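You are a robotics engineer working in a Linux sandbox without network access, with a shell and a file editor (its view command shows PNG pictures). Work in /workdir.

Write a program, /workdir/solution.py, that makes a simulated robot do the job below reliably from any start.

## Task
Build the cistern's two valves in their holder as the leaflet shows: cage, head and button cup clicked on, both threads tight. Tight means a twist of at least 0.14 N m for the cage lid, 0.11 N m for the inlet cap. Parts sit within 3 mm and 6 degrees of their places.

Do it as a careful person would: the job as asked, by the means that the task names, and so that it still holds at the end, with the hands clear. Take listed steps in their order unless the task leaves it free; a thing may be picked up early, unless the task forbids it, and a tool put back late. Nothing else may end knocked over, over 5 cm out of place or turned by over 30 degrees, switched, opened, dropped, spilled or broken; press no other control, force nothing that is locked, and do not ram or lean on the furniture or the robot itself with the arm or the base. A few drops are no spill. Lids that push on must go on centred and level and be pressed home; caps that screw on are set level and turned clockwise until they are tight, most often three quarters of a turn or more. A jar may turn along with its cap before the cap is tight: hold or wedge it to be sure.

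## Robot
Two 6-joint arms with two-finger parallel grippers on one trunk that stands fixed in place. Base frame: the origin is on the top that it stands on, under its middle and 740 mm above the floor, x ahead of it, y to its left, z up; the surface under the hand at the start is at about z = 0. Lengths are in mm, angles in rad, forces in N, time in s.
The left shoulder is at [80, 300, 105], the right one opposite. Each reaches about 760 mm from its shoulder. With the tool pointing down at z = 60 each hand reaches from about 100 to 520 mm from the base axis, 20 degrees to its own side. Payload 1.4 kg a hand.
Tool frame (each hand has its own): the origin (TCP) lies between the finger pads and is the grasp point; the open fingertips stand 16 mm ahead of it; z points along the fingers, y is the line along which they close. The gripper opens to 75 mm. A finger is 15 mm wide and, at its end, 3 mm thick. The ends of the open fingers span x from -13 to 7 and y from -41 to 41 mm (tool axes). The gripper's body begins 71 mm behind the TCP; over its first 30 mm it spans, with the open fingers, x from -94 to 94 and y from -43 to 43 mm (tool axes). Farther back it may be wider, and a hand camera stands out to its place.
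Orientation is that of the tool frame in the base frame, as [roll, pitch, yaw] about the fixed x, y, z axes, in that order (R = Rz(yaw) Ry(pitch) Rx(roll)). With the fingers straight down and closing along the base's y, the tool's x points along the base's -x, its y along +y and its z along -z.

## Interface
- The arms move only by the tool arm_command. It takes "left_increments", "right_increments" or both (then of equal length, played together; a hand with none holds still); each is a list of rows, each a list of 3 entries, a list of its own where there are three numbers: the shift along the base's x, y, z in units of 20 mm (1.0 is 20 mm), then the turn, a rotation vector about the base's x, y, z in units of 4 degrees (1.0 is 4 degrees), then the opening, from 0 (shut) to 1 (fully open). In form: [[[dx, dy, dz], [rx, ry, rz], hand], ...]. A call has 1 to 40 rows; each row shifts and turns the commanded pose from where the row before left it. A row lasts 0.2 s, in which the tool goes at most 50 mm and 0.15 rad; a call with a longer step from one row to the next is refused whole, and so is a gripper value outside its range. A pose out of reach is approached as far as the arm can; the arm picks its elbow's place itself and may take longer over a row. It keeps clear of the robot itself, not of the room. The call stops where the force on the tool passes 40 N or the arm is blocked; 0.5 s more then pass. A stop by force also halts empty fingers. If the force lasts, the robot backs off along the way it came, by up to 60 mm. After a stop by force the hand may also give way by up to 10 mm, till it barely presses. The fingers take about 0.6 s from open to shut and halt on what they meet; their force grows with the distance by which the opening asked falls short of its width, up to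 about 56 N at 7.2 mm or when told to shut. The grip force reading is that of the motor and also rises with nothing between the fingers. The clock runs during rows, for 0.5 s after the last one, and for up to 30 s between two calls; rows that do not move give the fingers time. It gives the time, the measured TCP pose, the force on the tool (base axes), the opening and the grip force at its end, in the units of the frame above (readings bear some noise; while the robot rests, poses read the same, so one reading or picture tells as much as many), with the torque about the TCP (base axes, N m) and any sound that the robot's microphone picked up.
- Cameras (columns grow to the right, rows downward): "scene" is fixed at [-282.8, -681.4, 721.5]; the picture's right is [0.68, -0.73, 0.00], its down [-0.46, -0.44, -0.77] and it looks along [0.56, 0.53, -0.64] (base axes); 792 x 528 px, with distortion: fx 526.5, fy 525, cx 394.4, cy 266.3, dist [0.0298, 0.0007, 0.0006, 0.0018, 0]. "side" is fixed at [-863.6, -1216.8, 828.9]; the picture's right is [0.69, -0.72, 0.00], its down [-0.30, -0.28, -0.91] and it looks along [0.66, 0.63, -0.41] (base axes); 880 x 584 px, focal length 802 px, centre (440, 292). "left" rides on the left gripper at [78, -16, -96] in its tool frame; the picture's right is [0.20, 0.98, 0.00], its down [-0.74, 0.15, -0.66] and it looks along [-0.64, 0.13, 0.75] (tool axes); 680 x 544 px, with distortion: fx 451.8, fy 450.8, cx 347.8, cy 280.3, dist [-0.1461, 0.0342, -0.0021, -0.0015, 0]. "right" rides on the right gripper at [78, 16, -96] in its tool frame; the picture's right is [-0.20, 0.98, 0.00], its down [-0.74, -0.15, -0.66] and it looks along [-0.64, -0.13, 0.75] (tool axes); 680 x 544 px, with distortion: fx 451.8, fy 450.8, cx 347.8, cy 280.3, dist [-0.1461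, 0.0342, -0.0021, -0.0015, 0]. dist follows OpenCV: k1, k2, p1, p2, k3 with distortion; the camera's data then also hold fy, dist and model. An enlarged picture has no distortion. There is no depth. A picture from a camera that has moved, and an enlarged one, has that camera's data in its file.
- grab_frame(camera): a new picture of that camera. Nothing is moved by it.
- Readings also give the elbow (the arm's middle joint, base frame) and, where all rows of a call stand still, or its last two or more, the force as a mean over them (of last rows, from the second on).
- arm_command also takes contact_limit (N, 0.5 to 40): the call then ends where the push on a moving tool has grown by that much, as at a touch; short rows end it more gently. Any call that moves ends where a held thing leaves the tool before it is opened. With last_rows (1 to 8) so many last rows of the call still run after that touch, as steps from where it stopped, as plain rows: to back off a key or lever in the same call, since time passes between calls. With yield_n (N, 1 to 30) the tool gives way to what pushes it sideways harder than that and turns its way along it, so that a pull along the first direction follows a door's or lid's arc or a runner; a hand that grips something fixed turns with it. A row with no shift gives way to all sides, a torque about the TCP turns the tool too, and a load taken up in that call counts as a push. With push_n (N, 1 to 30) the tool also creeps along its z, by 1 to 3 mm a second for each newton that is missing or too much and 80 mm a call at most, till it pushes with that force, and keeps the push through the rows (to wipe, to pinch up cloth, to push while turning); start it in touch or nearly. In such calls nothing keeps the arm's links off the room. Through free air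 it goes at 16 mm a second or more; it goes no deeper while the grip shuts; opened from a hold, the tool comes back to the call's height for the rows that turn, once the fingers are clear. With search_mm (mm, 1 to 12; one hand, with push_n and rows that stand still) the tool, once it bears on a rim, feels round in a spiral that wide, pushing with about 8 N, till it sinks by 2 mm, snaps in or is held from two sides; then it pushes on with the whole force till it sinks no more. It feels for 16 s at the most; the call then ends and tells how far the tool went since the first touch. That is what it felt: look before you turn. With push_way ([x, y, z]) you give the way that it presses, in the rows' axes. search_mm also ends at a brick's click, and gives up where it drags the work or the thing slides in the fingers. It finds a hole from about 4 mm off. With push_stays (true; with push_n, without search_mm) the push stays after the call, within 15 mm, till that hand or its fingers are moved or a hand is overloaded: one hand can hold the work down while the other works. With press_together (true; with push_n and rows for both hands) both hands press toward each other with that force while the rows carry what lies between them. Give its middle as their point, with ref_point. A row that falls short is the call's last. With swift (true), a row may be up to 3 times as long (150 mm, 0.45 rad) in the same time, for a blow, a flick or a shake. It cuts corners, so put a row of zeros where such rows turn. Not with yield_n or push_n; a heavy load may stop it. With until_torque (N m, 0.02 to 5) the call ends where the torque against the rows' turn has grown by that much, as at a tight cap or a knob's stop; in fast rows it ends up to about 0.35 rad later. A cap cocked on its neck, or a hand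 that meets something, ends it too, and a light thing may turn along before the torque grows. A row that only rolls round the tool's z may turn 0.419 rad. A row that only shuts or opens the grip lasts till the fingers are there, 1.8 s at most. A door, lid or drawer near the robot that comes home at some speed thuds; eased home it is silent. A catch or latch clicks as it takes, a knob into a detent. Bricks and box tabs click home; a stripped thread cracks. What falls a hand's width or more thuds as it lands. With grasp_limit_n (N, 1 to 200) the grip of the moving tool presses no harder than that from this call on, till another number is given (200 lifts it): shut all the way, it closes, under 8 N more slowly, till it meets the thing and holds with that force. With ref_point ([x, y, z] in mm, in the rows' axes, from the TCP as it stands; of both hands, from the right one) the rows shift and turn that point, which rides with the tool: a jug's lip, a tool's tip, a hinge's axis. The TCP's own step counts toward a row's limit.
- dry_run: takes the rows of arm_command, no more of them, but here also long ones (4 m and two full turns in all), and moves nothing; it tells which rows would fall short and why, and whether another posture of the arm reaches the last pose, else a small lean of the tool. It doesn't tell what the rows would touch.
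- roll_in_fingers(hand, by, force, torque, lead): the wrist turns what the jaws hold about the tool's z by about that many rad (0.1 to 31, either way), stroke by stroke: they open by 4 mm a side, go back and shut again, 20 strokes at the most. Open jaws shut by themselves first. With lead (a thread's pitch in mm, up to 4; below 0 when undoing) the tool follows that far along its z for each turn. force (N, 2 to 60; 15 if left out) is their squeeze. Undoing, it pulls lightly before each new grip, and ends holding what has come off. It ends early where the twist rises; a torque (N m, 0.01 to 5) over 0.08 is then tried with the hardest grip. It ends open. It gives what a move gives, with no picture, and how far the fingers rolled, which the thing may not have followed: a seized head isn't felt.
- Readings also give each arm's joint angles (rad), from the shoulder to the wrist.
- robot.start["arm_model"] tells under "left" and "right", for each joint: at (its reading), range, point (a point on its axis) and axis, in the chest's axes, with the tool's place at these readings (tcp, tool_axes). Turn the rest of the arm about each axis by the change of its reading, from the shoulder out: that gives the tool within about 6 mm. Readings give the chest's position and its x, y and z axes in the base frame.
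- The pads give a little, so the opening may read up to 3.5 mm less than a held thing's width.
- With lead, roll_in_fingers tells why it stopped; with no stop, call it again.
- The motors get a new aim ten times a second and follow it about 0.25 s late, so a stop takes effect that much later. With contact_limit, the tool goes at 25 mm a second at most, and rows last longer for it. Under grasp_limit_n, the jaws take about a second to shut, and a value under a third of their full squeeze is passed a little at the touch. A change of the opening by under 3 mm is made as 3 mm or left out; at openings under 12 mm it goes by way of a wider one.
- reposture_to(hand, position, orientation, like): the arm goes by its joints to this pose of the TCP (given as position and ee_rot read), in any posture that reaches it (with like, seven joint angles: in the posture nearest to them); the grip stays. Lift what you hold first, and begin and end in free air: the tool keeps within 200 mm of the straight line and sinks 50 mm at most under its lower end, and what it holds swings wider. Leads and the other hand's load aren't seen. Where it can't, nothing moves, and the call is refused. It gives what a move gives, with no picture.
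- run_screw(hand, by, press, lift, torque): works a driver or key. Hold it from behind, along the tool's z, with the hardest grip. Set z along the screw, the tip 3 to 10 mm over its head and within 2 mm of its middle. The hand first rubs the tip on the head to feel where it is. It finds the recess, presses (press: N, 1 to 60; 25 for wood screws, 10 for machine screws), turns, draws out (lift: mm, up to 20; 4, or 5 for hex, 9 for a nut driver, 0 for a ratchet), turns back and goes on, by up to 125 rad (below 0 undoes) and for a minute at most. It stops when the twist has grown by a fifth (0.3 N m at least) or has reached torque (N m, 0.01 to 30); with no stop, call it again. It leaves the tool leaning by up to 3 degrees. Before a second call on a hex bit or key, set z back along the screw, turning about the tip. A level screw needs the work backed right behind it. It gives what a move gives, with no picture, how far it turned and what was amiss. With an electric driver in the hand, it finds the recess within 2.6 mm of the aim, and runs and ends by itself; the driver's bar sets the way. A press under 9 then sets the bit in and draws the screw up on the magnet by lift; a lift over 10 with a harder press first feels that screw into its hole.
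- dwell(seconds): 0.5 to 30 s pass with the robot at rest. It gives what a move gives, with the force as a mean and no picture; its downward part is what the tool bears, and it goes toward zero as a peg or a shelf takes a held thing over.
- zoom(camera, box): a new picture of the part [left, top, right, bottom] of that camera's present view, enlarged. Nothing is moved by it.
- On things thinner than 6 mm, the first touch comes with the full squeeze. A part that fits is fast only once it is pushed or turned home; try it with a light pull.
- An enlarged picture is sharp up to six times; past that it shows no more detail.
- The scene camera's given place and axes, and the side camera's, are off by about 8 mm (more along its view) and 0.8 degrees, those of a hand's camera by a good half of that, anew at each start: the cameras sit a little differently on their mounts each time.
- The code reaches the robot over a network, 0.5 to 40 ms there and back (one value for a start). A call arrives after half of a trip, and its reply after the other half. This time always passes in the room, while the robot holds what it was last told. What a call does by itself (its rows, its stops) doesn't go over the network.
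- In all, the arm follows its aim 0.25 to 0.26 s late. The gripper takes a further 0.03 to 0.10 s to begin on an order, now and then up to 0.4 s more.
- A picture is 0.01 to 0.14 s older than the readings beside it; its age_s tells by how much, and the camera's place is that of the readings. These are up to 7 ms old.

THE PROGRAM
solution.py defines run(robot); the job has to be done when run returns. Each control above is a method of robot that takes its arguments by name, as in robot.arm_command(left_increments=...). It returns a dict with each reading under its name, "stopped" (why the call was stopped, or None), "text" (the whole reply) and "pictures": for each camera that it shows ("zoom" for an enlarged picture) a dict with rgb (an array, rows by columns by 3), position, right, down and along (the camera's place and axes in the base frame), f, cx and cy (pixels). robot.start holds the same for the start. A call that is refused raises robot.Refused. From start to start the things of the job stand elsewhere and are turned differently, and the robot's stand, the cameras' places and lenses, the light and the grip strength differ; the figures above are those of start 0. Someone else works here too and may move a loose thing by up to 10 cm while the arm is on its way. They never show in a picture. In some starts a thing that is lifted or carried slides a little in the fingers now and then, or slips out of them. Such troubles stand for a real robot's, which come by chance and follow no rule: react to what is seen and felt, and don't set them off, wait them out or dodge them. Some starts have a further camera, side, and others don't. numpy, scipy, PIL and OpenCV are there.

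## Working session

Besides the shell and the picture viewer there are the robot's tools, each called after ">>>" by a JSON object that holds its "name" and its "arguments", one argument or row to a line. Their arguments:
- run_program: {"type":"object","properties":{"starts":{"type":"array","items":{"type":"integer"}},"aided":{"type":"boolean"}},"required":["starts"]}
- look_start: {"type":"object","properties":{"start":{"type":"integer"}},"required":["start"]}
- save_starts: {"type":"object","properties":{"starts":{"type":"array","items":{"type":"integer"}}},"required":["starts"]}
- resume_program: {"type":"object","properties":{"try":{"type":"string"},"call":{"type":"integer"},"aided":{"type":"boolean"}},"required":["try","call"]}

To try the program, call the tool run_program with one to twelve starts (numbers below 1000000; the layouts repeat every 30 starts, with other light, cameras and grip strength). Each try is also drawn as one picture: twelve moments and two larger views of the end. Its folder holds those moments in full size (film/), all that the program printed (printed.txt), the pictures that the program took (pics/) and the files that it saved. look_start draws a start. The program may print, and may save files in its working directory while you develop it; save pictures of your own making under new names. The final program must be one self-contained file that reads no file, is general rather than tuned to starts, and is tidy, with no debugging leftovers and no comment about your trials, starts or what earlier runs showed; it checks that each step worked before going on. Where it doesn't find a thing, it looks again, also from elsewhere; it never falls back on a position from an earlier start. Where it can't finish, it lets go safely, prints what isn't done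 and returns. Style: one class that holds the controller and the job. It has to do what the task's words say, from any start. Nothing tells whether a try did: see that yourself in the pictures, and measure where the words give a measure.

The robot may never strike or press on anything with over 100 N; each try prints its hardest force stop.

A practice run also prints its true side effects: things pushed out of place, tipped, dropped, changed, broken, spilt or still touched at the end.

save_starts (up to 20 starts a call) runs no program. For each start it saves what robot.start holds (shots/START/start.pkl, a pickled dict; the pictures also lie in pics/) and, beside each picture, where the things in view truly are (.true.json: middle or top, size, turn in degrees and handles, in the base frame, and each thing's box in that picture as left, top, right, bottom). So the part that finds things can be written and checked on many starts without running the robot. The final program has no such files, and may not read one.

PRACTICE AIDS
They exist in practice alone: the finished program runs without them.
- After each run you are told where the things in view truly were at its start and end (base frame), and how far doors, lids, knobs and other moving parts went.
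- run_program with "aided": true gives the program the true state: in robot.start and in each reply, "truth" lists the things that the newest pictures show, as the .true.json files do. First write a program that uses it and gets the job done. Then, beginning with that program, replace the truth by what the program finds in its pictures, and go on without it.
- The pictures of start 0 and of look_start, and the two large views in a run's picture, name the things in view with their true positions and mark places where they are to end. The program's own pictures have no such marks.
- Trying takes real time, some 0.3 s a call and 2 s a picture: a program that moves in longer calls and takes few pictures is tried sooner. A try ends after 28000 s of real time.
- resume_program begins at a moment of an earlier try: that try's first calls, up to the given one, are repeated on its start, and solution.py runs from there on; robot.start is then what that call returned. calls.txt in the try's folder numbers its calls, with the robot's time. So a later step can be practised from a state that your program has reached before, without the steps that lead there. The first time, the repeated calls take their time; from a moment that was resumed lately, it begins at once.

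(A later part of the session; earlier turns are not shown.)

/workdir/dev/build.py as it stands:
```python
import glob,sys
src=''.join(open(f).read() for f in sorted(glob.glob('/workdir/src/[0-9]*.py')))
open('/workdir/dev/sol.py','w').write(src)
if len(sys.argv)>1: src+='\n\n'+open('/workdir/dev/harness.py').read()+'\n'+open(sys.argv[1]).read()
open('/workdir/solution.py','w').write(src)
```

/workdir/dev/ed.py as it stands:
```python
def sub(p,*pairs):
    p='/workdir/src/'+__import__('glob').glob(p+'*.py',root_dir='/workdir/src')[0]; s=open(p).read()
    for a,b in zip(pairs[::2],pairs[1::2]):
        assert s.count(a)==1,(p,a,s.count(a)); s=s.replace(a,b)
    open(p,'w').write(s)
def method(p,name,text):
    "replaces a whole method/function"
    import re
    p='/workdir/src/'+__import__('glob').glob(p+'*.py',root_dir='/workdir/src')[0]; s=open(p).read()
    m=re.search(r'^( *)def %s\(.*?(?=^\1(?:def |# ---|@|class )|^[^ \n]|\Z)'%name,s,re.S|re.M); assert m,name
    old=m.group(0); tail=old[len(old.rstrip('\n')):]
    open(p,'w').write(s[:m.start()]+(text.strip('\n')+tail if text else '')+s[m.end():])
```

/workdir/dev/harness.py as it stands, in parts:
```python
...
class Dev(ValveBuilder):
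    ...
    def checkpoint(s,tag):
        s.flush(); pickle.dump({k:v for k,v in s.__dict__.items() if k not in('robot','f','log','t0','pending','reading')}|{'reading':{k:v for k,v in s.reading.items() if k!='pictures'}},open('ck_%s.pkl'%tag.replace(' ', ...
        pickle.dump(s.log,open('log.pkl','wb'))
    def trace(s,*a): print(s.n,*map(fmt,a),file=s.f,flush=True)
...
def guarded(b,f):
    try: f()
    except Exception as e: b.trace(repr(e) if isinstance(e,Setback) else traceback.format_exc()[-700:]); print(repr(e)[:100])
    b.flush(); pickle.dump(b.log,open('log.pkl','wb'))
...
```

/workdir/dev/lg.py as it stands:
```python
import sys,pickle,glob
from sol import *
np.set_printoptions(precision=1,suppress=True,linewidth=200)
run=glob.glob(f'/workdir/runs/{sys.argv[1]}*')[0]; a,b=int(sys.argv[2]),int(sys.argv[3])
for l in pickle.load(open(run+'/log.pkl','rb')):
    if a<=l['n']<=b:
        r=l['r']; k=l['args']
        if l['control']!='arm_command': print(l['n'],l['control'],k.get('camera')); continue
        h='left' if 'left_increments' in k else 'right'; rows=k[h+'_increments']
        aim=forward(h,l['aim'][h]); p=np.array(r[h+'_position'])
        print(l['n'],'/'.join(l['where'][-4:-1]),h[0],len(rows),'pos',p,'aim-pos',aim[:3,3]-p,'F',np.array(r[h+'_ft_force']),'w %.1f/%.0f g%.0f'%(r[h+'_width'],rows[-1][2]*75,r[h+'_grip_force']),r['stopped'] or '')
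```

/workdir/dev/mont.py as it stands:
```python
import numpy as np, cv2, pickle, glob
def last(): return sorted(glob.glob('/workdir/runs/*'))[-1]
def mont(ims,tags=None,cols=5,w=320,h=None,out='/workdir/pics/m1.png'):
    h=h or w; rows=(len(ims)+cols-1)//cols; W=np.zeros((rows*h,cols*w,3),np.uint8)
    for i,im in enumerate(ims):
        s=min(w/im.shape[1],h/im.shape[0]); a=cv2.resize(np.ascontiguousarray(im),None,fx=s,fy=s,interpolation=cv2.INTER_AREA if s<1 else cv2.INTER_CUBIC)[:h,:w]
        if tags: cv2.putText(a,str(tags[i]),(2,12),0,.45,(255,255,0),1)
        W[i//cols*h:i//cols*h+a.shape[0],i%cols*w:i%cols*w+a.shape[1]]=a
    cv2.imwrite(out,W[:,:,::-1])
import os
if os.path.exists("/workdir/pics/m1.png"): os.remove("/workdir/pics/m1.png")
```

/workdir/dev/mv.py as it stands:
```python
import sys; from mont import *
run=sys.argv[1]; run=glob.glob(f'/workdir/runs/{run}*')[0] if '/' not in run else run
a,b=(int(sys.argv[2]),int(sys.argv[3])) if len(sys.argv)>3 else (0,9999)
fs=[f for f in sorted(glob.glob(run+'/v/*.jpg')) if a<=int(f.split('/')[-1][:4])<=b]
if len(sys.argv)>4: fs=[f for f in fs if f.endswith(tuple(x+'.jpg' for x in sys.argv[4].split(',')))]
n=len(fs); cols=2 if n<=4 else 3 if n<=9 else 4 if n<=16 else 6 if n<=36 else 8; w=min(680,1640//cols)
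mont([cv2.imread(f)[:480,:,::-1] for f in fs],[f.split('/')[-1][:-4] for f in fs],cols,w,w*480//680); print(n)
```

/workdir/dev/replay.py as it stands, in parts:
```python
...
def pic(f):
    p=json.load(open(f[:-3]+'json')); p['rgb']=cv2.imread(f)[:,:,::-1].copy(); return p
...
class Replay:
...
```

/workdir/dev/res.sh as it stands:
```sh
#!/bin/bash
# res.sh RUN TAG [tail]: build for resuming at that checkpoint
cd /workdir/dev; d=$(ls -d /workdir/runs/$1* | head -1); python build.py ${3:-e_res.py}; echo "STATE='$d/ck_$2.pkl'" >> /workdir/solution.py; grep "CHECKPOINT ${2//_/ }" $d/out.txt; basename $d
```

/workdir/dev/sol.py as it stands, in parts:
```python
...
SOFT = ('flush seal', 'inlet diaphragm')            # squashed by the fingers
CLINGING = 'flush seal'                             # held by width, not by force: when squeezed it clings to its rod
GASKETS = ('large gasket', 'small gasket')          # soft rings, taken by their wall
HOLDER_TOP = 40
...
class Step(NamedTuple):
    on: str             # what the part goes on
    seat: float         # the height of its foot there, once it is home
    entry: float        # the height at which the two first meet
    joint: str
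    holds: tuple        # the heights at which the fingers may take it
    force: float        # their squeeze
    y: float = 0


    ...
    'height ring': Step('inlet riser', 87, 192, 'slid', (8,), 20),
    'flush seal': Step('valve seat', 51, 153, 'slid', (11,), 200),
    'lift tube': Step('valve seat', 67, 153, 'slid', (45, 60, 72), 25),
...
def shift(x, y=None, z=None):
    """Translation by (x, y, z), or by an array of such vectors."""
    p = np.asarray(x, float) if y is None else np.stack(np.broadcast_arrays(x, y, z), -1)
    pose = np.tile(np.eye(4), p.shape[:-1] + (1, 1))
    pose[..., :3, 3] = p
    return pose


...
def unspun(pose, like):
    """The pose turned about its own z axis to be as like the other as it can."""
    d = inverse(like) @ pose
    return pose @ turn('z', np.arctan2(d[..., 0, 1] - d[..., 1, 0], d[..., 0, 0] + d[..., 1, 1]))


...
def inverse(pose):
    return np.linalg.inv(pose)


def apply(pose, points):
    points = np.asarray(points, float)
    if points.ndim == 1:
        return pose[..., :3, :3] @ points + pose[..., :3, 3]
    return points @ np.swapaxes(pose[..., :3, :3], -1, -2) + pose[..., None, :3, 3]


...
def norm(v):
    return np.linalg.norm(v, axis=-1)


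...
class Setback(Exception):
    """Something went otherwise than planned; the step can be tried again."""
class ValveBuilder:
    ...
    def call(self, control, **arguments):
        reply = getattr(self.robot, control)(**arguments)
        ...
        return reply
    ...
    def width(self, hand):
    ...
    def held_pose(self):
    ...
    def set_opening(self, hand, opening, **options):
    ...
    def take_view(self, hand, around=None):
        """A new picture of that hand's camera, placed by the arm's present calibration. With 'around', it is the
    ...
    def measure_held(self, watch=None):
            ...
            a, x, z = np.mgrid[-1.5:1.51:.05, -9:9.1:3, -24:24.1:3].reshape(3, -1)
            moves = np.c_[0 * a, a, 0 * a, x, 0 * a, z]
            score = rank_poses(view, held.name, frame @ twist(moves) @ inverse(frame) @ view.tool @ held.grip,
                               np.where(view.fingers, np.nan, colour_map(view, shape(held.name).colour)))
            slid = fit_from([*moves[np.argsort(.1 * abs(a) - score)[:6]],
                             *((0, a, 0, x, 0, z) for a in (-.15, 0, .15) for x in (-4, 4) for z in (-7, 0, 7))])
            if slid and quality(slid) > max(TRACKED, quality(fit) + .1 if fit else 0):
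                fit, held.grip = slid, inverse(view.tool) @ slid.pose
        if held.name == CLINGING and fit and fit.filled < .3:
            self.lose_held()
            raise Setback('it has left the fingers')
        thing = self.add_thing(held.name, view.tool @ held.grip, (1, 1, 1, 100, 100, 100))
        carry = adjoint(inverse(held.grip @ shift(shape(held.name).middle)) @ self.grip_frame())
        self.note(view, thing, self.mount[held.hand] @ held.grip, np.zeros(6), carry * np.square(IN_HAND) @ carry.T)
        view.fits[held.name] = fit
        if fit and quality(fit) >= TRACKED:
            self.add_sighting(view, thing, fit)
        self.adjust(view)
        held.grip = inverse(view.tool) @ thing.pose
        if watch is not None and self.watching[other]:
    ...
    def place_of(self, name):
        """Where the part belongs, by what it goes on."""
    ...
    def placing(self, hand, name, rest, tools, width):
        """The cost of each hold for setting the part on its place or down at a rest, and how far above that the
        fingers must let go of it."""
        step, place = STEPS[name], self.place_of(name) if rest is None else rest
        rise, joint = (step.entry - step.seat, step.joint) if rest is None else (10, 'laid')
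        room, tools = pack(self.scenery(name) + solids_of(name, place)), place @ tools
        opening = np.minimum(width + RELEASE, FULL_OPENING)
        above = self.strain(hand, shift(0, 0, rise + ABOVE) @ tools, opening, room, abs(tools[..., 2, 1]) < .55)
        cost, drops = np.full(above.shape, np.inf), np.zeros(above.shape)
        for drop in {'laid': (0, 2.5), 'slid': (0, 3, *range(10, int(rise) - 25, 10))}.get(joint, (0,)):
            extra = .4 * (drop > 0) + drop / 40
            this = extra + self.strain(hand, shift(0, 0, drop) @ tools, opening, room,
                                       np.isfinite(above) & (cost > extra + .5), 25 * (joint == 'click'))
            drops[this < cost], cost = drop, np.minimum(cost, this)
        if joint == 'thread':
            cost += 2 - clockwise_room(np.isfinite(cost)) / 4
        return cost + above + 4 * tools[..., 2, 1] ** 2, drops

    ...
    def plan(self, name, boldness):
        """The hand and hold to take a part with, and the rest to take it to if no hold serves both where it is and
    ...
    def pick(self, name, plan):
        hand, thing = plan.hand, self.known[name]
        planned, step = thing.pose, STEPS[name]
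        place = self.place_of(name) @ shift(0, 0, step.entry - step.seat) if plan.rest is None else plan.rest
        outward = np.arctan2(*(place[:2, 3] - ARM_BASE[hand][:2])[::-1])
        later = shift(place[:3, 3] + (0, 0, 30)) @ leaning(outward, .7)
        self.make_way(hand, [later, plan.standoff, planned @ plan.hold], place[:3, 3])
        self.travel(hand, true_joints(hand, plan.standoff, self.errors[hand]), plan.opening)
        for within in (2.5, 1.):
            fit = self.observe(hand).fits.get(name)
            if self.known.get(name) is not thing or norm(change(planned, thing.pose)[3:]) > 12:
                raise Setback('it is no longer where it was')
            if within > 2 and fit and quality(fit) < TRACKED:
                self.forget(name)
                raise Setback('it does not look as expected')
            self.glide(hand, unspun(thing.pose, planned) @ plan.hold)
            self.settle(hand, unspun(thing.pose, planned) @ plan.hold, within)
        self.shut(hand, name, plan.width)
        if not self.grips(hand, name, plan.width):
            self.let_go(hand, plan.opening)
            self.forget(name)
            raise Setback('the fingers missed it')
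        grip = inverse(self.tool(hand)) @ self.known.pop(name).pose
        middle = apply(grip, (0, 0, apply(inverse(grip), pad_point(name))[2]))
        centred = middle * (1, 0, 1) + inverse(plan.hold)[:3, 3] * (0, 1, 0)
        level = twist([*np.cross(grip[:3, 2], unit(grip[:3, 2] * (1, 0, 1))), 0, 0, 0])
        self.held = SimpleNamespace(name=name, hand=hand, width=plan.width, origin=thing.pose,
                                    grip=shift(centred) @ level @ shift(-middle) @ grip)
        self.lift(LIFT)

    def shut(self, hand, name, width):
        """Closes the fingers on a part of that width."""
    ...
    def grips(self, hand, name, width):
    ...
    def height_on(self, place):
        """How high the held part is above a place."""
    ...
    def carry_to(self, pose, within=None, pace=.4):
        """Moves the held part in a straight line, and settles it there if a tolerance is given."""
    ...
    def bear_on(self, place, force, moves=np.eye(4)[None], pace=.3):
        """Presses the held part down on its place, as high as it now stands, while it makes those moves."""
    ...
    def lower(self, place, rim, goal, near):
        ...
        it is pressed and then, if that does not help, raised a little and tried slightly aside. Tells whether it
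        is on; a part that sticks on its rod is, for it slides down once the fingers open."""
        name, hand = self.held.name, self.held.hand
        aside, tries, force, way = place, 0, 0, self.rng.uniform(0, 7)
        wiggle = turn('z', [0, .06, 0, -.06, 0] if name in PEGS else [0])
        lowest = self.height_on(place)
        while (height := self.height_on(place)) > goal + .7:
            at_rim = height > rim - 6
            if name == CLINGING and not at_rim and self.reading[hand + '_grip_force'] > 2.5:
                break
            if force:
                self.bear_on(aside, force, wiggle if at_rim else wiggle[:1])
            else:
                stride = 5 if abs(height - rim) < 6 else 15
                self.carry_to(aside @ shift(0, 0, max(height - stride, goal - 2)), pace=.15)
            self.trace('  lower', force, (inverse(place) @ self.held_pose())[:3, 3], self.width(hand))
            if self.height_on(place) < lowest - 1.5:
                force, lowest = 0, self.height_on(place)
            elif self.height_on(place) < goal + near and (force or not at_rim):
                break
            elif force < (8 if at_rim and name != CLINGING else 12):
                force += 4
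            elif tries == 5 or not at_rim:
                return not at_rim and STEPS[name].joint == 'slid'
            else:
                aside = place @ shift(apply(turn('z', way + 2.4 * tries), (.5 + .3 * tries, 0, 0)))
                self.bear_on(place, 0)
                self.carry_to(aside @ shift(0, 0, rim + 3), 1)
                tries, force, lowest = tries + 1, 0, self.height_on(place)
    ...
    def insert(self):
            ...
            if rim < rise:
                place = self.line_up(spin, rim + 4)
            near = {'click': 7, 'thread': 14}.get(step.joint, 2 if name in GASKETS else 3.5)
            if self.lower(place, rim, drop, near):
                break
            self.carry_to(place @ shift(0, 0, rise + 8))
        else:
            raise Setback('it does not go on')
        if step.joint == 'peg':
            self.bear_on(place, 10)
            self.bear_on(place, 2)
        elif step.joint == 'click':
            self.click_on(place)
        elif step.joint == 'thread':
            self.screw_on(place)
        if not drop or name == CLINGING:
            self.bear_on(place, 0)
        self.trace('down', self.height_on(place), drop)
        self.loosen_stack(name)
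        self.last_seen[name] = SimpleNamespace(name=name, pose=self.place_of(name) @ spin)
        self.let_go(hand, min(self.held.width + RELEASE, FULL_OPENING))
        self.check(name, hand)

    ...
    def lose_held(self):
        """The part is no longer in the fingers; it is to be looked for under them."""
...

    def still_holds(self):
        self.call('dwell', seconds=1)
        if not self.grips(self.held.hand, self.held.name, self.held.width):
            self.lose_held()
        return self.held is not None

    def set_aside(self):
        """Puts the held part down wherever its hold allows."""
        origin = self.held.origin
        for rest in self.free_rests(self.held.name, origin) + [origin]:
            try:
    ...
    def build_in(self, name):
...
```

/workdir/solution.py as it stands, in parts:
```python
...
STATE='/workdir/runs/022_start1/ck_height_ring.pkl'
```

View /workdir/pics/m1.png

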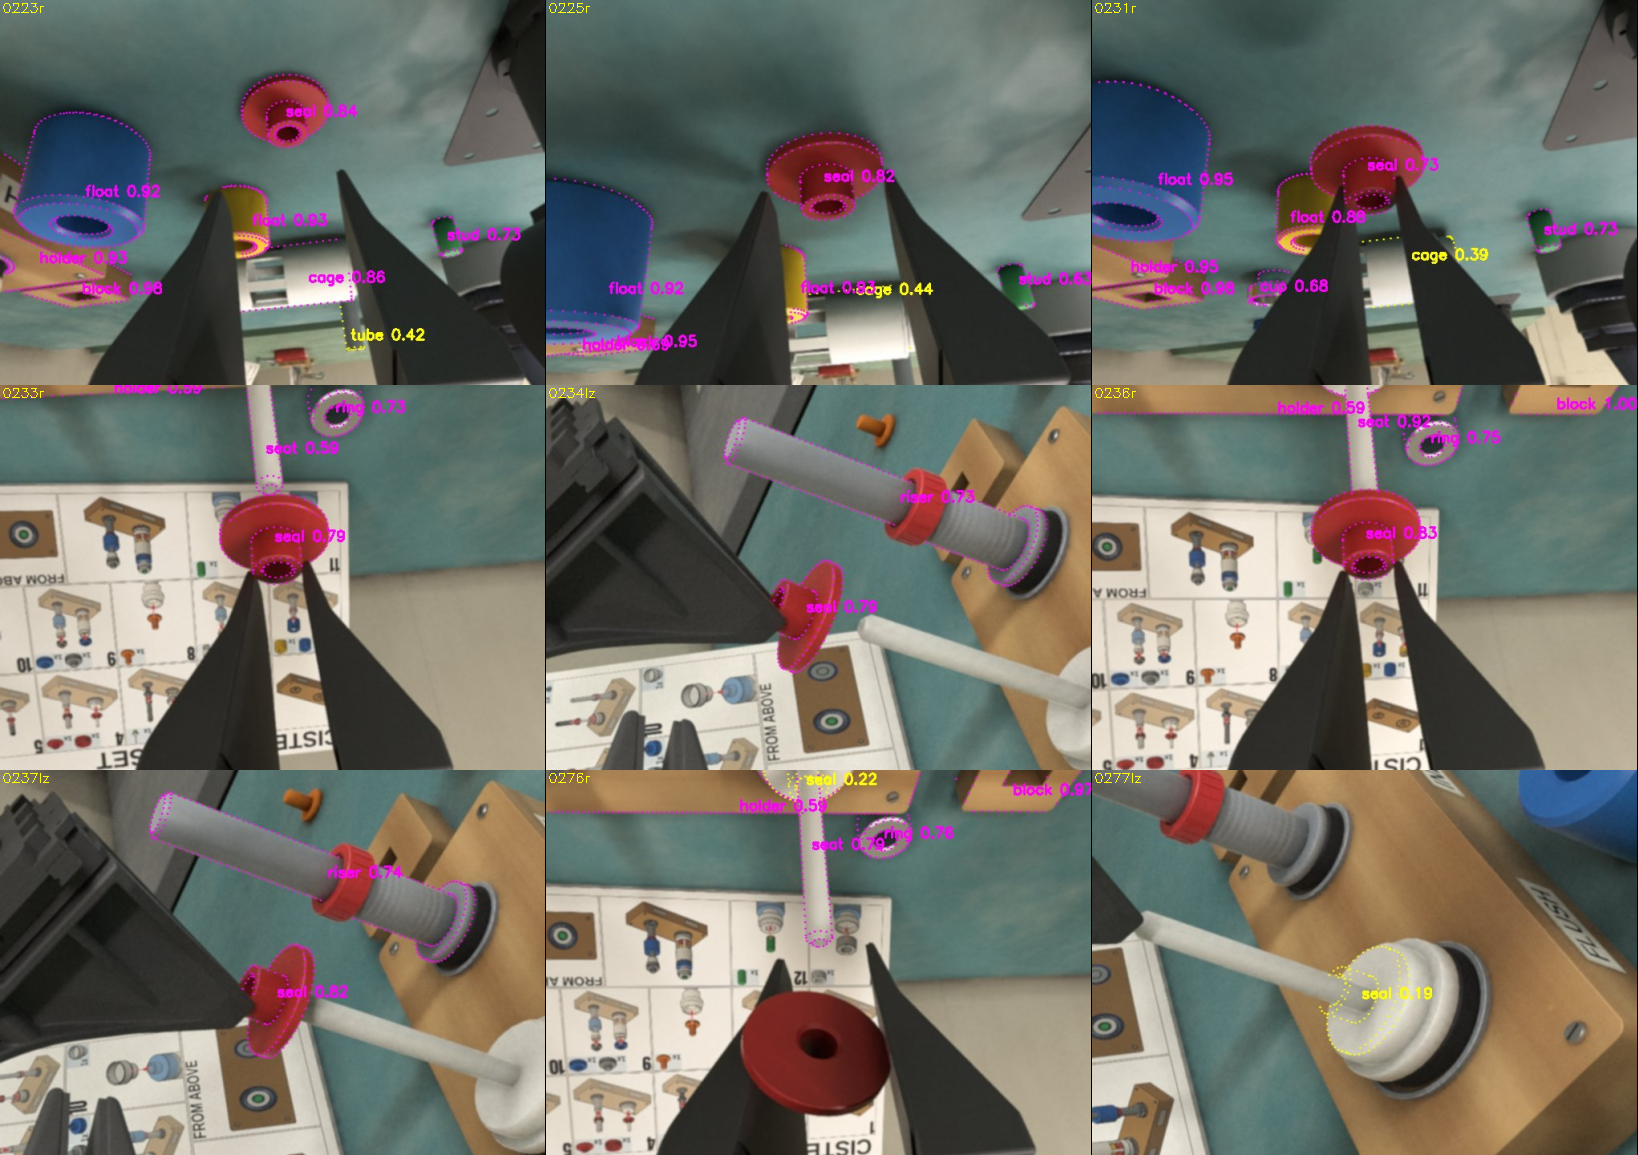

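```bash
cd /workdir; grep -n "flush seal" runs/021_start0/out.txt | head -3; awk '/plan flush seal/{f=1} f{print; n++} n>24{exit}' runs/021_start0/out.txt | cut -c1-120
```

```text
210:582 plan flush seal cost 1.9 right h11 t45 open 43 rest None
212:594 forget flush seal
213:594 SETBACK flush seal the fingers missed it
582 plan flush seal cost 1.9 right h11 t45 open 43 rest None
592 gripped 13.20 18.60 6.40
594 forget flush seal
594 SETBACK flush seal the fingers missed it
596 plan flush seal cost 2.0 right h11 t45 open 43 rest None
607 gripped 18.50 18.60 0.10
609  held r 0.84 dg 0.5d 1.2 
615  held r 0.86 lz 0.87 dg 0.4d 3.0 off 0.5d 2.6 1.3 128.0
618  held r 0.88 lz 0.92 dg 0.1d 1.1 off 0.2d 1.1 -1.8 105.6
621  held r 0.88 lz 0.89 dg 0.1d 0.0 off 0.1d -0.3 0.1 105.6
622   lower [  0.4   0.5 101.7]
623   lower [ 0.7  0.6 99.2]
624   lower [ 2.4  1.1 98.8]
628   lower [ 1.2 -0.5 98.9]
629   lower [ 2.8  1.6 99. ]
632   lower [ 0.2  1.  99.2]
633   lower [ 1.9  0.1 98.4]
635   lower [ 1.5 -0.3 98.7]
636   lower [ 2.   0.8 98.5]
638   lower [ 1.9  0.9 98.6]
639   lower [ 2.5  1.1 98.7]
643   lower [-0.2  0.5 98.8]
644   lower [ 0.7  0.8 98.8]
647  held r 0.86 lz 0.91 dg 0.0d 0.2 off 0.2d -0.7 0.5 110.1
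652  held r 0.85 lz 0.91 dg 0.2d 0.1 off 0.1d -0.7 0.4 106.2
```

```bash
cd /workdir/dev; export OMP_NUM_THREADS=1; python - <<'EOF'
from ed import *
sub('1',"'slid', (11,), 200)","'clings', (12,), 8)","""CLINGING = 'flush seal'                             # held by width, not by force: when squeezed it clings to its rod
""","","""    joint: str
""","""    joint: str          # laid, peg, slid, click, thread, or clings: squeezed, it sticks on its rod till it is let go
""")
sub('5',"""        if held.name == CLINGING and fit and fit.filled < .3:
            self.lose_held()
            raise Setback('it has left the fingers')
""","")
sub('6',"""        for drop in {'laid': (0, 2.5), 'slid': (0, 3, *range(10, int(rise) - 25, 10))}.get(joint, (0,)):
            extra = .4 * (drop > 0) + drop / 40
""","""        choices = {'laid': (0, 2.5), 'slid': (0, 3, *range(10, int(rise) - 25, 10)), 'clings': (rise - 6,)}.get(joint, (0,))
        for drop in choices:
            extra = .4 * (drop > choices[0]) + (drop - choices[0]) / 40
""")
method('7','shut','')
method('7','lose_held','')
method('7','still_holds','''
    def still_holds(self):
        """Checks that the held part is still between the fingers; if not, it is to be looked for under them."""
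        held = self.held
        self.call('dwell', seconds=1)
        if not self.grips(held.hand, held.name, held.width):
            self.last_seen[held.name] = SimpleNamespace(name=held.name, pose=shift(self.held_pose()[:3, 3] * (1, 1, 0)))
            self.held = None
        return self.held is not None
''')
sub('7',"""        self.shut(hand, name, plan.width)
""","""        self.set_opening(hand, 0, grasp_limit_n=step.force)
        self.trace('gripped', self.width(hand), plan.width, self.reading[hand + '_grip_force'])
""","""            if name == CLINGING and not at_rim and self.reading[hand + '_grip_force'] > 2.5:
                break
""","","""            if self.height_on(place) < lowest - 1.5:
""","""            if norm((inverse(place) @ self.held_pose())[:2, 3]) > 6:
                return False
            if self.height_on(place) < lowest - 1.5:
""","(8 if at_rim and name != CLINGING else 12)","(8 if at_rim else 12)","""        if not drop or name == CLINGING:
""","""        if not drop or step.joint == 'clings':
""","""        if step.joint == 'peg':
            self.bear_on(place, 10)""","""        if step.joint in ('peg', 'clings'):
            self.bear_on(place, 10)""")
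EOF
grep -n CLINGING ../src/*.py; bash res.sh 022_start1 height_ring
```

```text
221 CHECKPOINT height ring t275 c22
022_start1
```

>>> {"name": "resume_program", "arguments": {
  "try": "022_start1",
  "call": 221
}}

```text
start 1: the program ran to its end; ended at 367 s after 117 calls; force stops 0; side effects: cv seal is still touched; picture: runs/030_start1/film.png
truly, at the start (base frame, mm): large gasket middle [439.0, -8.0, 6.0], turned -25.0 degrees; valve seat middle [575.0, -87.0, 77.0], turned 14.0 degrees; flush seal middle [185.0, -280.0, 8.0], turned 12.0 degrees; lift tube middle [160.0, 65.0, 43.0], turned 37.0 degrees; flush float middle [233.0, -199.0, 18.0], turned 161.0 degrees; full flush ring middle [486.0, -188.0, 11.0], turned -62.0 degrees; half flush stud middle [74.0, -108.0, 16.0], turned 153.0 degrees; small gasket middle [216.0, -353.0, 5.0], turned 52.0 degrees; inlet riser middle [475.0, -504.0, 16.0], turned -174.0 degrees; height ring middle [242.0, -640.0, 7.0], turned -179.0 degrees; inlet float middle [286.0, -279.0, 24.0], turned 101.0 degrees; inlet diaphragm middle [467.0, -756.0, 14.0], turned 159.0 degrees; valve cage middle [204.0, -94.0, 28.0], turned 176.0 degrees; cage lid middle [431.0, 186.0, 14.0], turned 175.0 degrees; button cup middle [327.0, -44.0, 14.0], turned -118.0 degrees; inlet head middle [331.0, -564.0, 19.0], turned -142.0 degrees
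truly, at the end (base frame, mm): large gasket middle [390.0, -256.0, 46.0], turned -82.0 degrees; valve seat middle [394.0, -255.0, 115.0], turned 9.0 degrees; flush seal middle [400.0, -254.0, 190.0], turned -53.0 degrees; lift tube middle [160.0, 65.0, 43.0], turned 37.0 degrees; flush float middle [233.0, -199.0, 18.0], turned 161.0 degrees; full flush ring middle [486.0, -188.0, 11.0], turned -62.0 degrees; half flush stud middle [74.0, -108.0, 16.0], turned 153.0 degrees; small gasket middle [389.0, -390.0, 46.0], turned 35.0 degrees; inlet riser middle [389.0, -390.0, 115.0], turned 3.0 degrees; height ring middle [389.0, -391.0, 113.0], turned -172.0 degrees; inlet float middle [286.0, -279.0, 24.0], turned 101.0 degrees; inlet diaphragm middle [467.0, -756.0, 14.0], turned 159.0 degrees; valve cage middle [204.0, -94.0, 28.0], turned 176.0 degrees; cage lid middle [431.0, 186.0, 14.0], turned 175.0 degrees; button cup middle [327.0, -44.0, 14.0], turned -118.0 degrees; inlet head middle [331.0, -564.0, 19.0], turned -142.0 degrees
Setback('flush seal')
```

```bash
cd /workdir; cut -c1-150 runs/030_start1/out.txt | grep -v "lower 0" | head -120
```

```text
221 plan flush seal cost 3.1 right h12 t25 open 43 rest None
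227 gripped 15.10 18.60 6.80
229  held r 0.81 dg 1.2d 0.9 
232  held r 0.85 lz 0.78 dg 0.6d 1.3 off 0.6d -0.5 -0.7 129.4
235  held r 0.81 lz 0.78 dg 0.3d 0.2 off 0.3d 0.3 0.3 105.5
238   lower 4 [ 0.9 -0.2 98.8] 16.80
241 down 95.94 96.00
245 check 0.77 0.80
245   off deg[-0.3 -0.9 -0. ] mm[-1.  -0.4 95.7]
245 SETBACK flush seal it is not right down
245 plan flush seal cost 0.9 right h12 t45 open 43 rest None
251 gripped 17.80 18.60 10.10
253  held r 0.85 dg 0.8d 0.8 
256  held r 0.85 lz 0.79 dg 0.3d 0.1 off 0.3d -1.5 -2.7 126.0
264  held r 0.83 lz 0.82 dg 0.3d 0.7 off 3.1d 9.9 2.1 115.5
272  held r 0.86 lz 0.80 dg 0.1d 0.7 off 3.5d 11.5 4.0 115.2
280  held r 0.84 lz 0.81 dg 0.1d 0.0 off 3.8d 12.1 4.8 115.1
284  held r 0.84 lz 0.81 dg 1.2d 2.1 off 3.7d 12.8 4.3 114.4
292  held r 0.83 lz 0.81 dg 0.6d 0.0 off 3.4d 12.8 4.0 114.1
300  held r 0.84 lz 0.81 dg 0.1d 0.1 off 3.7d 12.1 4.6 114.3
308  held r 0.83 lz 0.82 dg 0.1d 0.1 off 3.6d 12.9 4.3 114.0
312  held r 0.84 lz 0.81 dg 0.1d 0.1 off 2.8d 11.7 4.8 113.7
320  held r 0.84 lz 0.81 dg 0.1d 0.1 off 3.5d 11.8 4.5 113.5
328  held r 0.84 lz 0.80 dg 0.1d 0.1 off 3.4d 11.5 3.3 113.5
336  held r 0.85 lz 0.80 dg 0.0d 0.2 off 3.2d 11.2 3.4 113.5
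338 SETBACK flush seal it does not go on
338 Setback('flush seal')
```

```bash
cd /workdir/dev; python lg.py 030_start1 235 253 | cut -c1-170; python - <<'EOF'
from replay import *
R=Replay('030_start1'); ims=[];lab=[]
for l in R.shots:
    if 234<=l['n']<=253: ims.append(pic(l['file'])['rgb'][:480]); lab.append(str(l['n']))
mont(ims,lab,3,544,384)
EOF
```

```text
235 zoom left
236 lower/carry_to/glide r 1 pos [ 389.3 -254.3  191.5] aim-pos [-0.1  0.7  0.4] F [2.  0.2 0.8] w 15.3/0 g6 
237 lower/carry_to/glide r 1 pos [ 389.1 -253.9  190.6] aim-pos [ 0.1  0.7 -4. ] F [-0.1 -0.4  2.4] w 16.8/0 g11 
238 lower/bear_on/press r 2 pos [ 389.1 -254.7  190. ] aim-pos [ -8.1  -0.1 -10.9] F [-3.1  0.5  1.1] w 16.8/0 g11 
239 insert/bear_on/press r 3 pos [ 387.8 -255.   185.8] aim-pos [-20.1  -2.1 -23.2] F [ 1.7 -0.6  8.3] w 17.8/0 g11 
240 insert/bear_on/press r 4 pos [ 388.  -254.   186.9] aim-pos [-2.8 -0.1 -6.8] F [-0.7 -1.   1.8] w 17.8/0 g12 
241 insert/bear_on/press r 1 pos [ 388.6 -254.5  187.1] aim-pos [ 0.8  1.1 -0. ] F [-2.  -0.1 -3.2] w 17.8/0 g12 
242 insert/let_go/set_opening r 2 pos [ 388.4 -253.8  187.1] aim-pos [ 1.   0.4 -0. ] F [0.  0.3 0.3] w 29.8/30 g0 
243 insert/let_go/glide r 5 pos [ 337.9 -262.8  207.7] aim-pos [-0.9  0.9 -0.3] F [1.2 0.4 0.1] w 29.8/30 g0 
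244 grab_frame right
245 zoom left
246 build_in/pick/travel r 9 pos [ 352.5 -231.4  222. ] aim-pos [-0.7  0.5  0.3] F [-0.2 -1.1 -0.2] w 42.8/43 g0 
247 grab_frame right
248 build_in/pick/glide r 5 pos [ 385.9 -251.5  183. ] aim-pos [-0.4 -0.1 -1.2] F [-0.7  1.3 -0.1] w 42.8/43 g0 
249 grab_frame right
250 build_in/pick/glide r 1 pos [ 385.5 -252.1  183.3] aim-pos [-0.6 -0.4  0.8] F [ 0.9  0.5 -0.8] w 42.8/43 g0 
251 build_in/pick/set_opening r 2 pos [ 385.1 -252.6  184. ] aim-pos [-0.2  0.1  0.1] F [ 1.   0.  -0.2] w 17.8/0 g10 
252 pick/lift/glide r 3 pos [ 385.  -253.5  213. ] aim-pos [0.7 1.  2.6] F [-2.4  0.  -4. ] w 17.8/0 g10 
253 grab_frame right
```

View /workdir/pics/m1.png

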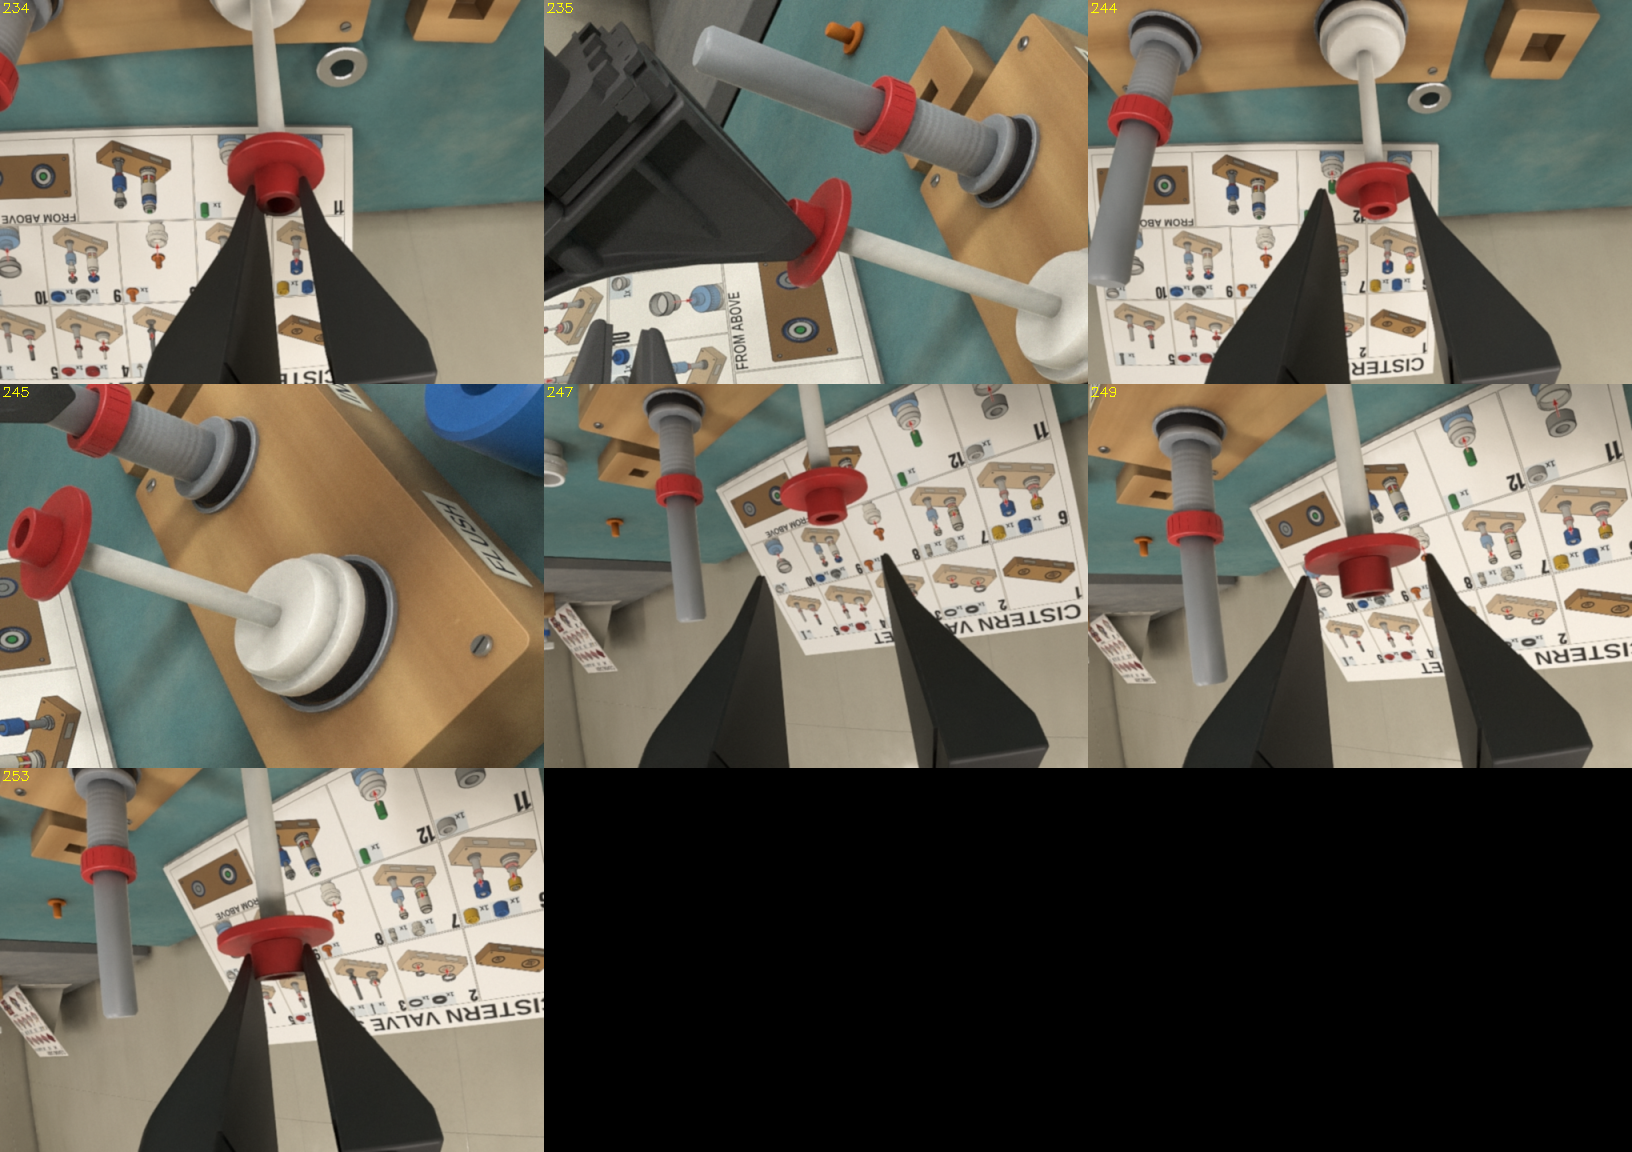

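```bash
cd /workdir/dev; cat > e_seal.py <<'EOF'
class X(Dev):
    def let_go(s,hand,opening):
        place=s.place_of('flush seal'); place=unspun(place,s.held_pose())
        s.checkpoint('engaged')
        s.set_opening(hand,22.5); h=s.height_on(place)
        for z in (0,3,6,10,15,20,30,40,50,60):
            s.carry_to(place@shift(0,0,h-z),pace=.15)
            v=s.take_view('left',apply(place,(0,0,60)))
            s.trace('push',h-z,(inverse(place)@s.held_pose())[:3,3],np.array(s.reading[hand+'_ft_force']))
        raise KeyError('done')
def run(robot):
    b=X(robot,STATE)
    guarded(b,lambda:b.build_in('flush seal'))
EOF
bash res.sh 022_start1 height_ring e_seal.py
```

```text
221 CHECKPOINT height ring t275 c22
022_start1
```

>>> {"name": "resume_program", "arguments": {
  "try": "022_start1",
  "call": 221
}}

```text
start 1: the program ran to its end; ended at 316 s after 43 calls; force stops 0; side effects: cv seal is still touched; picture: runs/031_start1/film.png
truly, at the start (base frame, mm): large gasket middle [439.0, -8.0, 6.0], turned -25.0 degrees; valve seat middle [575.0, -87.0, 77.0], turned 14.0 degrees; flush seal middle [185.0, -280.0, 8.0], turned 12.0 degrees; lift tube middle [160.0, 65.0, 43.0], turned 37.0 degrees; flush float middle [233.0, -199.0, 18.0], turned 161.0 degrees; full flush ring middle [486.0, -188.0, 11.0], turned -62.0 degrees; half flush stud middle [74.0, -108.0, 16.0], turned 153.0 degrees; small gasket middle [216.0, -353.0, 5.0], turned 52.0 degrees; inlet riser middle [475.0, -504.0, 16.0], turned -174.0 degrees; height ring middle [242.0, -640.0, 7.0], turned -179.0 degrees; inlet float middle [286.0, -279.0, 24.0], turned 101.0 degrees; inlet diaphragm middle [467.0, -756.0, 14.0], turned 159.0 degrees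; valve cage middle [204.0, -94.0, 28.0], turned 176.0 degrees; cage lid middle [431.0, 186.0, 14.0], turned 175.0 degrees; button cup middle [327.0, -44.0, 14.0], turned -118.0 degrees; inlet head middle [331.0, -564.0, 19.0], turned -142.0 degrees
truly, at the end (base frame, mm): large gasket middle [390.0, -255.0, 46.0], turned -83.0 degrees; valve seat middle [389.0, -256.0, 95.0], turned 0.0 degrees; flush seal middle [388.0, -257.0, 171.0], turned -67.0 degrees; lift tube middle [160.0, 65.0, 43.0], turned 37.0 degrees; flush float middle [233.0, -199.0, 18.0], turned 161.0 degrees; full flush ring middle [486.0, -188.0, 11.0], turned -62.0 degrees; half flush stud middle [74.0, -108.0, 16.0], turned 153.0 degrees; small gasket middle [389.0, -390.0, 46.0], turned 35.0 degrees; inlet riser middle [389.0, -390.0, 115.0], turned 3.0 degrees; height ring middle [389.0, -391.0, 113.0], turned -172.0 degrees; inlet float middle [286.0, -279.0, 24.0], turned 101.0 degrees; inlet diaphragm middle [467.0, -756.0, 14.0], turned 159.0 degrees; valve cage middle [204.0, -94.0, 28.0], turned 176.0 degrees; cage lid middle [431.0, 186.0, 14.0], turned 175.0 degrees; button cup middle [327.0, -44.0, 14.0], turned -118.0 degrees; inlet head middle [331.0, -564.0, 19.0], turned -142.0 degrees
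KeyError('done')
```

```bash
cd /workdir; cut -c1-150 runs/031_start1/out.txt | head -32; cd dev; python mv.py 031_start1 240 300 lz
```

```text
221 plan flush seal cost 3.1 right h12 t25 open 43 rest None
229 gripped 15.10 18.60 10.00
231  held r 0.81 dg 1.2d 0.5 
234  held r 0.83 lz 0.81 dg 0.3d 1.0 off 0.9d 0.0 -0.4 130.1
237  held r 0.81 lz 0.78 dg 0.3d 0.2 off 0.5d -0.7 0.0 105.0
238   lower 0 [-0.1 -0.2 99.9] 17.40
239   lower 0 [ 0.2  0.7 99.6] 17.60
240   lower 4 [-0.4  0.2 99.1] 17.60
243 down 96.23 96.00
243 CHECKPOINT engaged t301 c2
246 push 96.61 [-0.2  0.4 97.5] [-1.7 -0.4 -1.4]
248 push 93.61 [-0.3  0.8 95. ] [-0.2 -0.2  1. ]
250 push 90.61 [-0.3  1.1 95. ] [0.3 0.4 3.4]
252 push 86.61 [ 0.2  1.4 94.9] [ 0.8 -0.8  4.1]
254 push 81.61 [-0.2  3.  94.4] [-1.2  0.   6.6]
256 push 76.61 [-0.3  4.5 94.5] [-1.5 -1.1  8.2]
258 push 66.61 [ 0.1  7.8 93.4] [-3.5  0.   9.7]
260 push 56.61 [-0.2 24.  77.7] [1.8 0.3 4.3]
262 push 46.61 [ 1.  27.1 69.8] [1.  0.8 5.4]
264 push 36.61 [ 1.8 30.8 63.1] [-0.6  1.5  4.9]
264 Traceback (most recent call last):
  File "solution.py", line 1971, in guarded
    try: f()
         ~^^
  File "solution.py", line 1988, in <lambda>
    guarded(b,lambda:b.build_in('flush seal'))
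                     ~~~~~~~~~~^^^^^^^^^^^^^^
  File "solution.py", line 1907, in build_in
    self.insert()
    ~~~~~~~~~~~^^
  File "solution.py", line 1827, in insert
    self.let_go(hand, min(self.held.width + RELEASE, FULL_OPENING))
10
```

View /workdir/pics/m1.png

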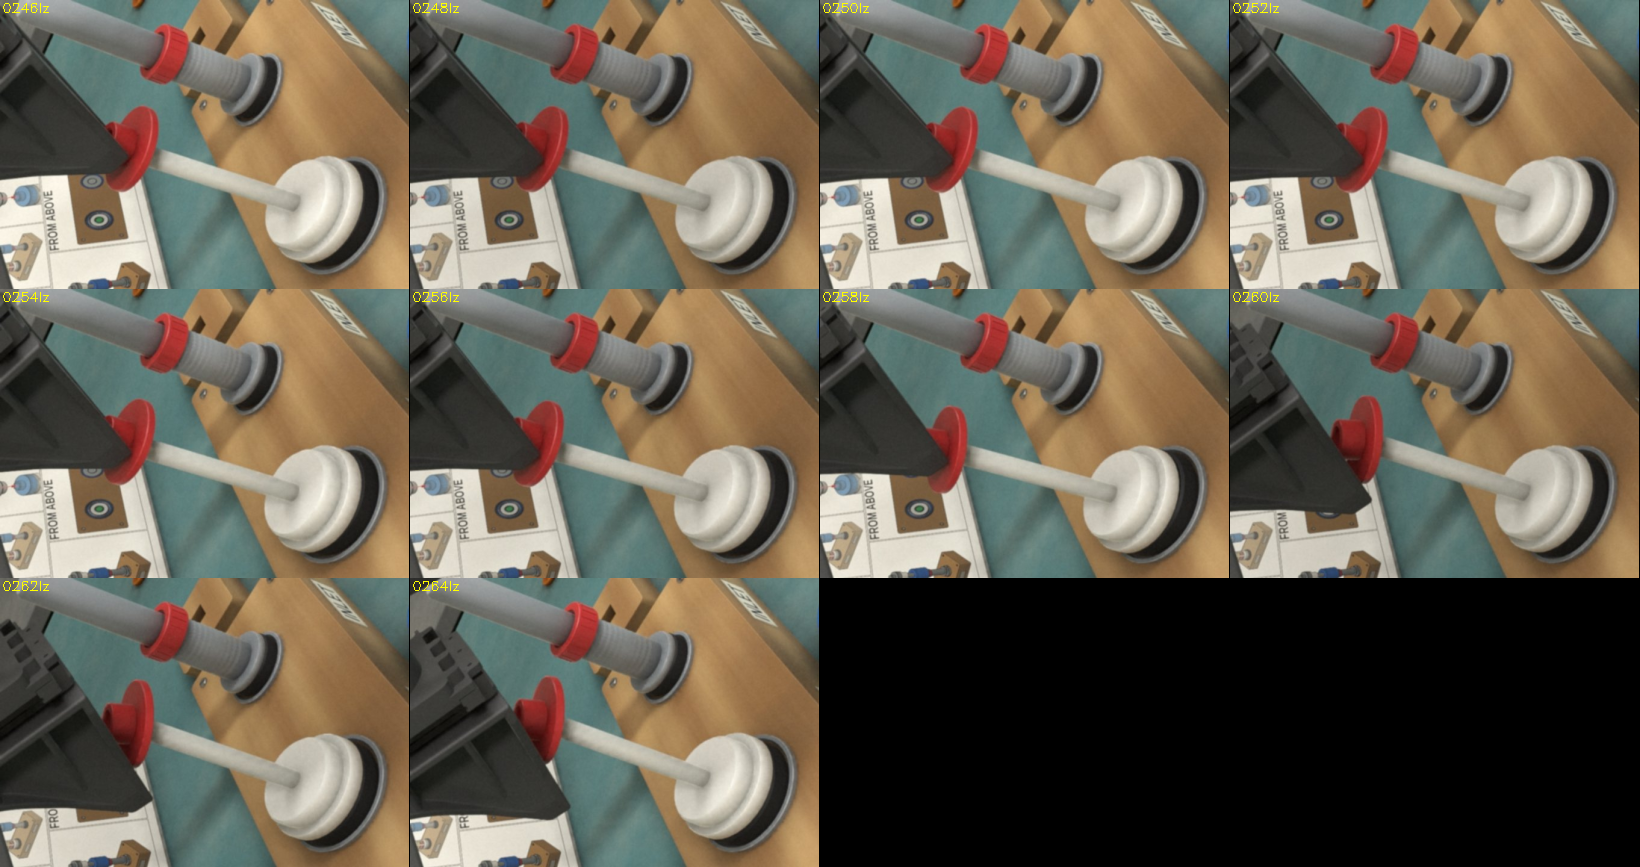

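```bash
cd /workdir/dev; cat > e_seal.py <<'EOF'
def run(robot):
    s=Dev(robot,STATE); hand='right'
    def job():
        place=unspun(s.place_of('flush seal'),s.held_pose())
        def tr(*a): s.trace(*a,(inverse(place)@s.held_pose())[:3,3],np.array(s.reading[hand+'_ft_force']),s.width(hand),s.reading[hand+'_grip_force'])
        for grip in (10,35,4):
            s.set_opening(hand,0,grasp_limit_n=grip); h0=s.height_on(place)
            for f in range(8,33,4):
                s.bear_on(place,f); tr('grip',grip,'f',f)
                if s.height_on(place)<h0-4: break
            for k in range(2):
                s.bear_on(place,f-2,shift(0,0,[-3,-6])); tr('  slide')
            s.bear_on(place,0); tr('  rest')
        s.set_opening(hand,24); s.take_view('left',apply(place,(0,0,60))); s.call('dwell',seconds=3); s.take_view('left',apply(place,(0,0,60)))
    guarded(s,job)
EOF
bash res.sh 031_start1 engaged e_seal.py
```

```text
243 CHECKPOINT engaged t301 c2
031_start1
```

>>> {"name": "resume_program", "arguments": {
  "try": "031_start1",
  "call": 243
}}

```text
start 1: the program ran to its end; ended at 332 s after 27 calls; force stops 0; side effects: cv seal is still touched; picture: runs/032_start1/film.png
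truly, at the start (base frame, mm): large gasket middle [439.0, -8.0, 6.0], turned -25.0 degrees; valve seat middle [575.0, -87.0, 77.0], turned 14.0 degrees; flush seal middle [185.0, -280.0, 8.0], turned 12.0 degrees; lift tube middle [160.0, 65.0, 43.0], turned 37.0 degrees; flush float middle [233.0, -199.0, 18.0], turned 161.0 degrees; full flush ring middle [486.0, -188.0, 11.0], turned -62.0 degrees; half flush stud middle [74.0, -108.0, 16.0], turned 153.0 degrees; small gasket middle [216.0, -353.0, 5.0], turned 52.0 degrees; inlet riser middle [475.0, -504.0, 16.0], turned -174.0 degrees; height ring middle [242.0, -640.0, 7.0], turned -179.0 degrees; inlet float middle [286.0, -279.0, 24.0], turned 101.0 degrees; inlet diaphragm middle [467.0, -756.0, 14.0], turned 159.0 degrees; valve cage middle [204.0, -94.0, 28.0], turned 176.0 degrees; cage lid middle [431.0, 186.0, 14.0], turned 175.0 degrees; button cup middle [327.0, -44.0, 14.0], turned -118.0 degrees; inlet head middle [331.0, -564.0, 19.0], turned -142.0 degrees
truly, at the end (base frame, mm): large gasket middle [390.0, -256.0, 46.0], turned -82.0 degrees; valve seat middle [390.0, -255.0, 95.0], turned 2.0 degrees; flush seal middle [390.0, -255.0, 96.0], turned -63.0 degrees; lift tube middle [160.0, 65.0, 43.0], turned 37.0 degrees; flush float middle [233.0, -199.0, 18.0], turned 161.0 degrees; full flush ring middle [486.0, -188.0, 11.0], turned -62.0 degrees; half flush stud middle [74.0, -108.0, 16.0], turned 153.0 degrees; small gasket middle [389.0, -390.0, 46.0], turned 35.0 degrees; inlet riser middle [389.0, -390.0, 115.0], turned 3.0 degrees; height ring middle [389.0, -391.0, 113.0], turned -172.0 degrees; inlet float middle [286.0, -279.0, 24.0], turned 101.0 degrees; inlet diaphragm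 middle [467.0, -756.0, 14.0], turned 159.0 degrees; valve cage middle [204.0, -94.0, 28.0], turned 176.0 degrees; cage lid middle [431.0, 186.0, 14.0], turned 175.0 degrees; button cup middle [327.0, -44.0, 14.0], turned -118.0 degrees; inlet head middle [331.0, -564.0, 19.0], turned -142.0 degrees
```

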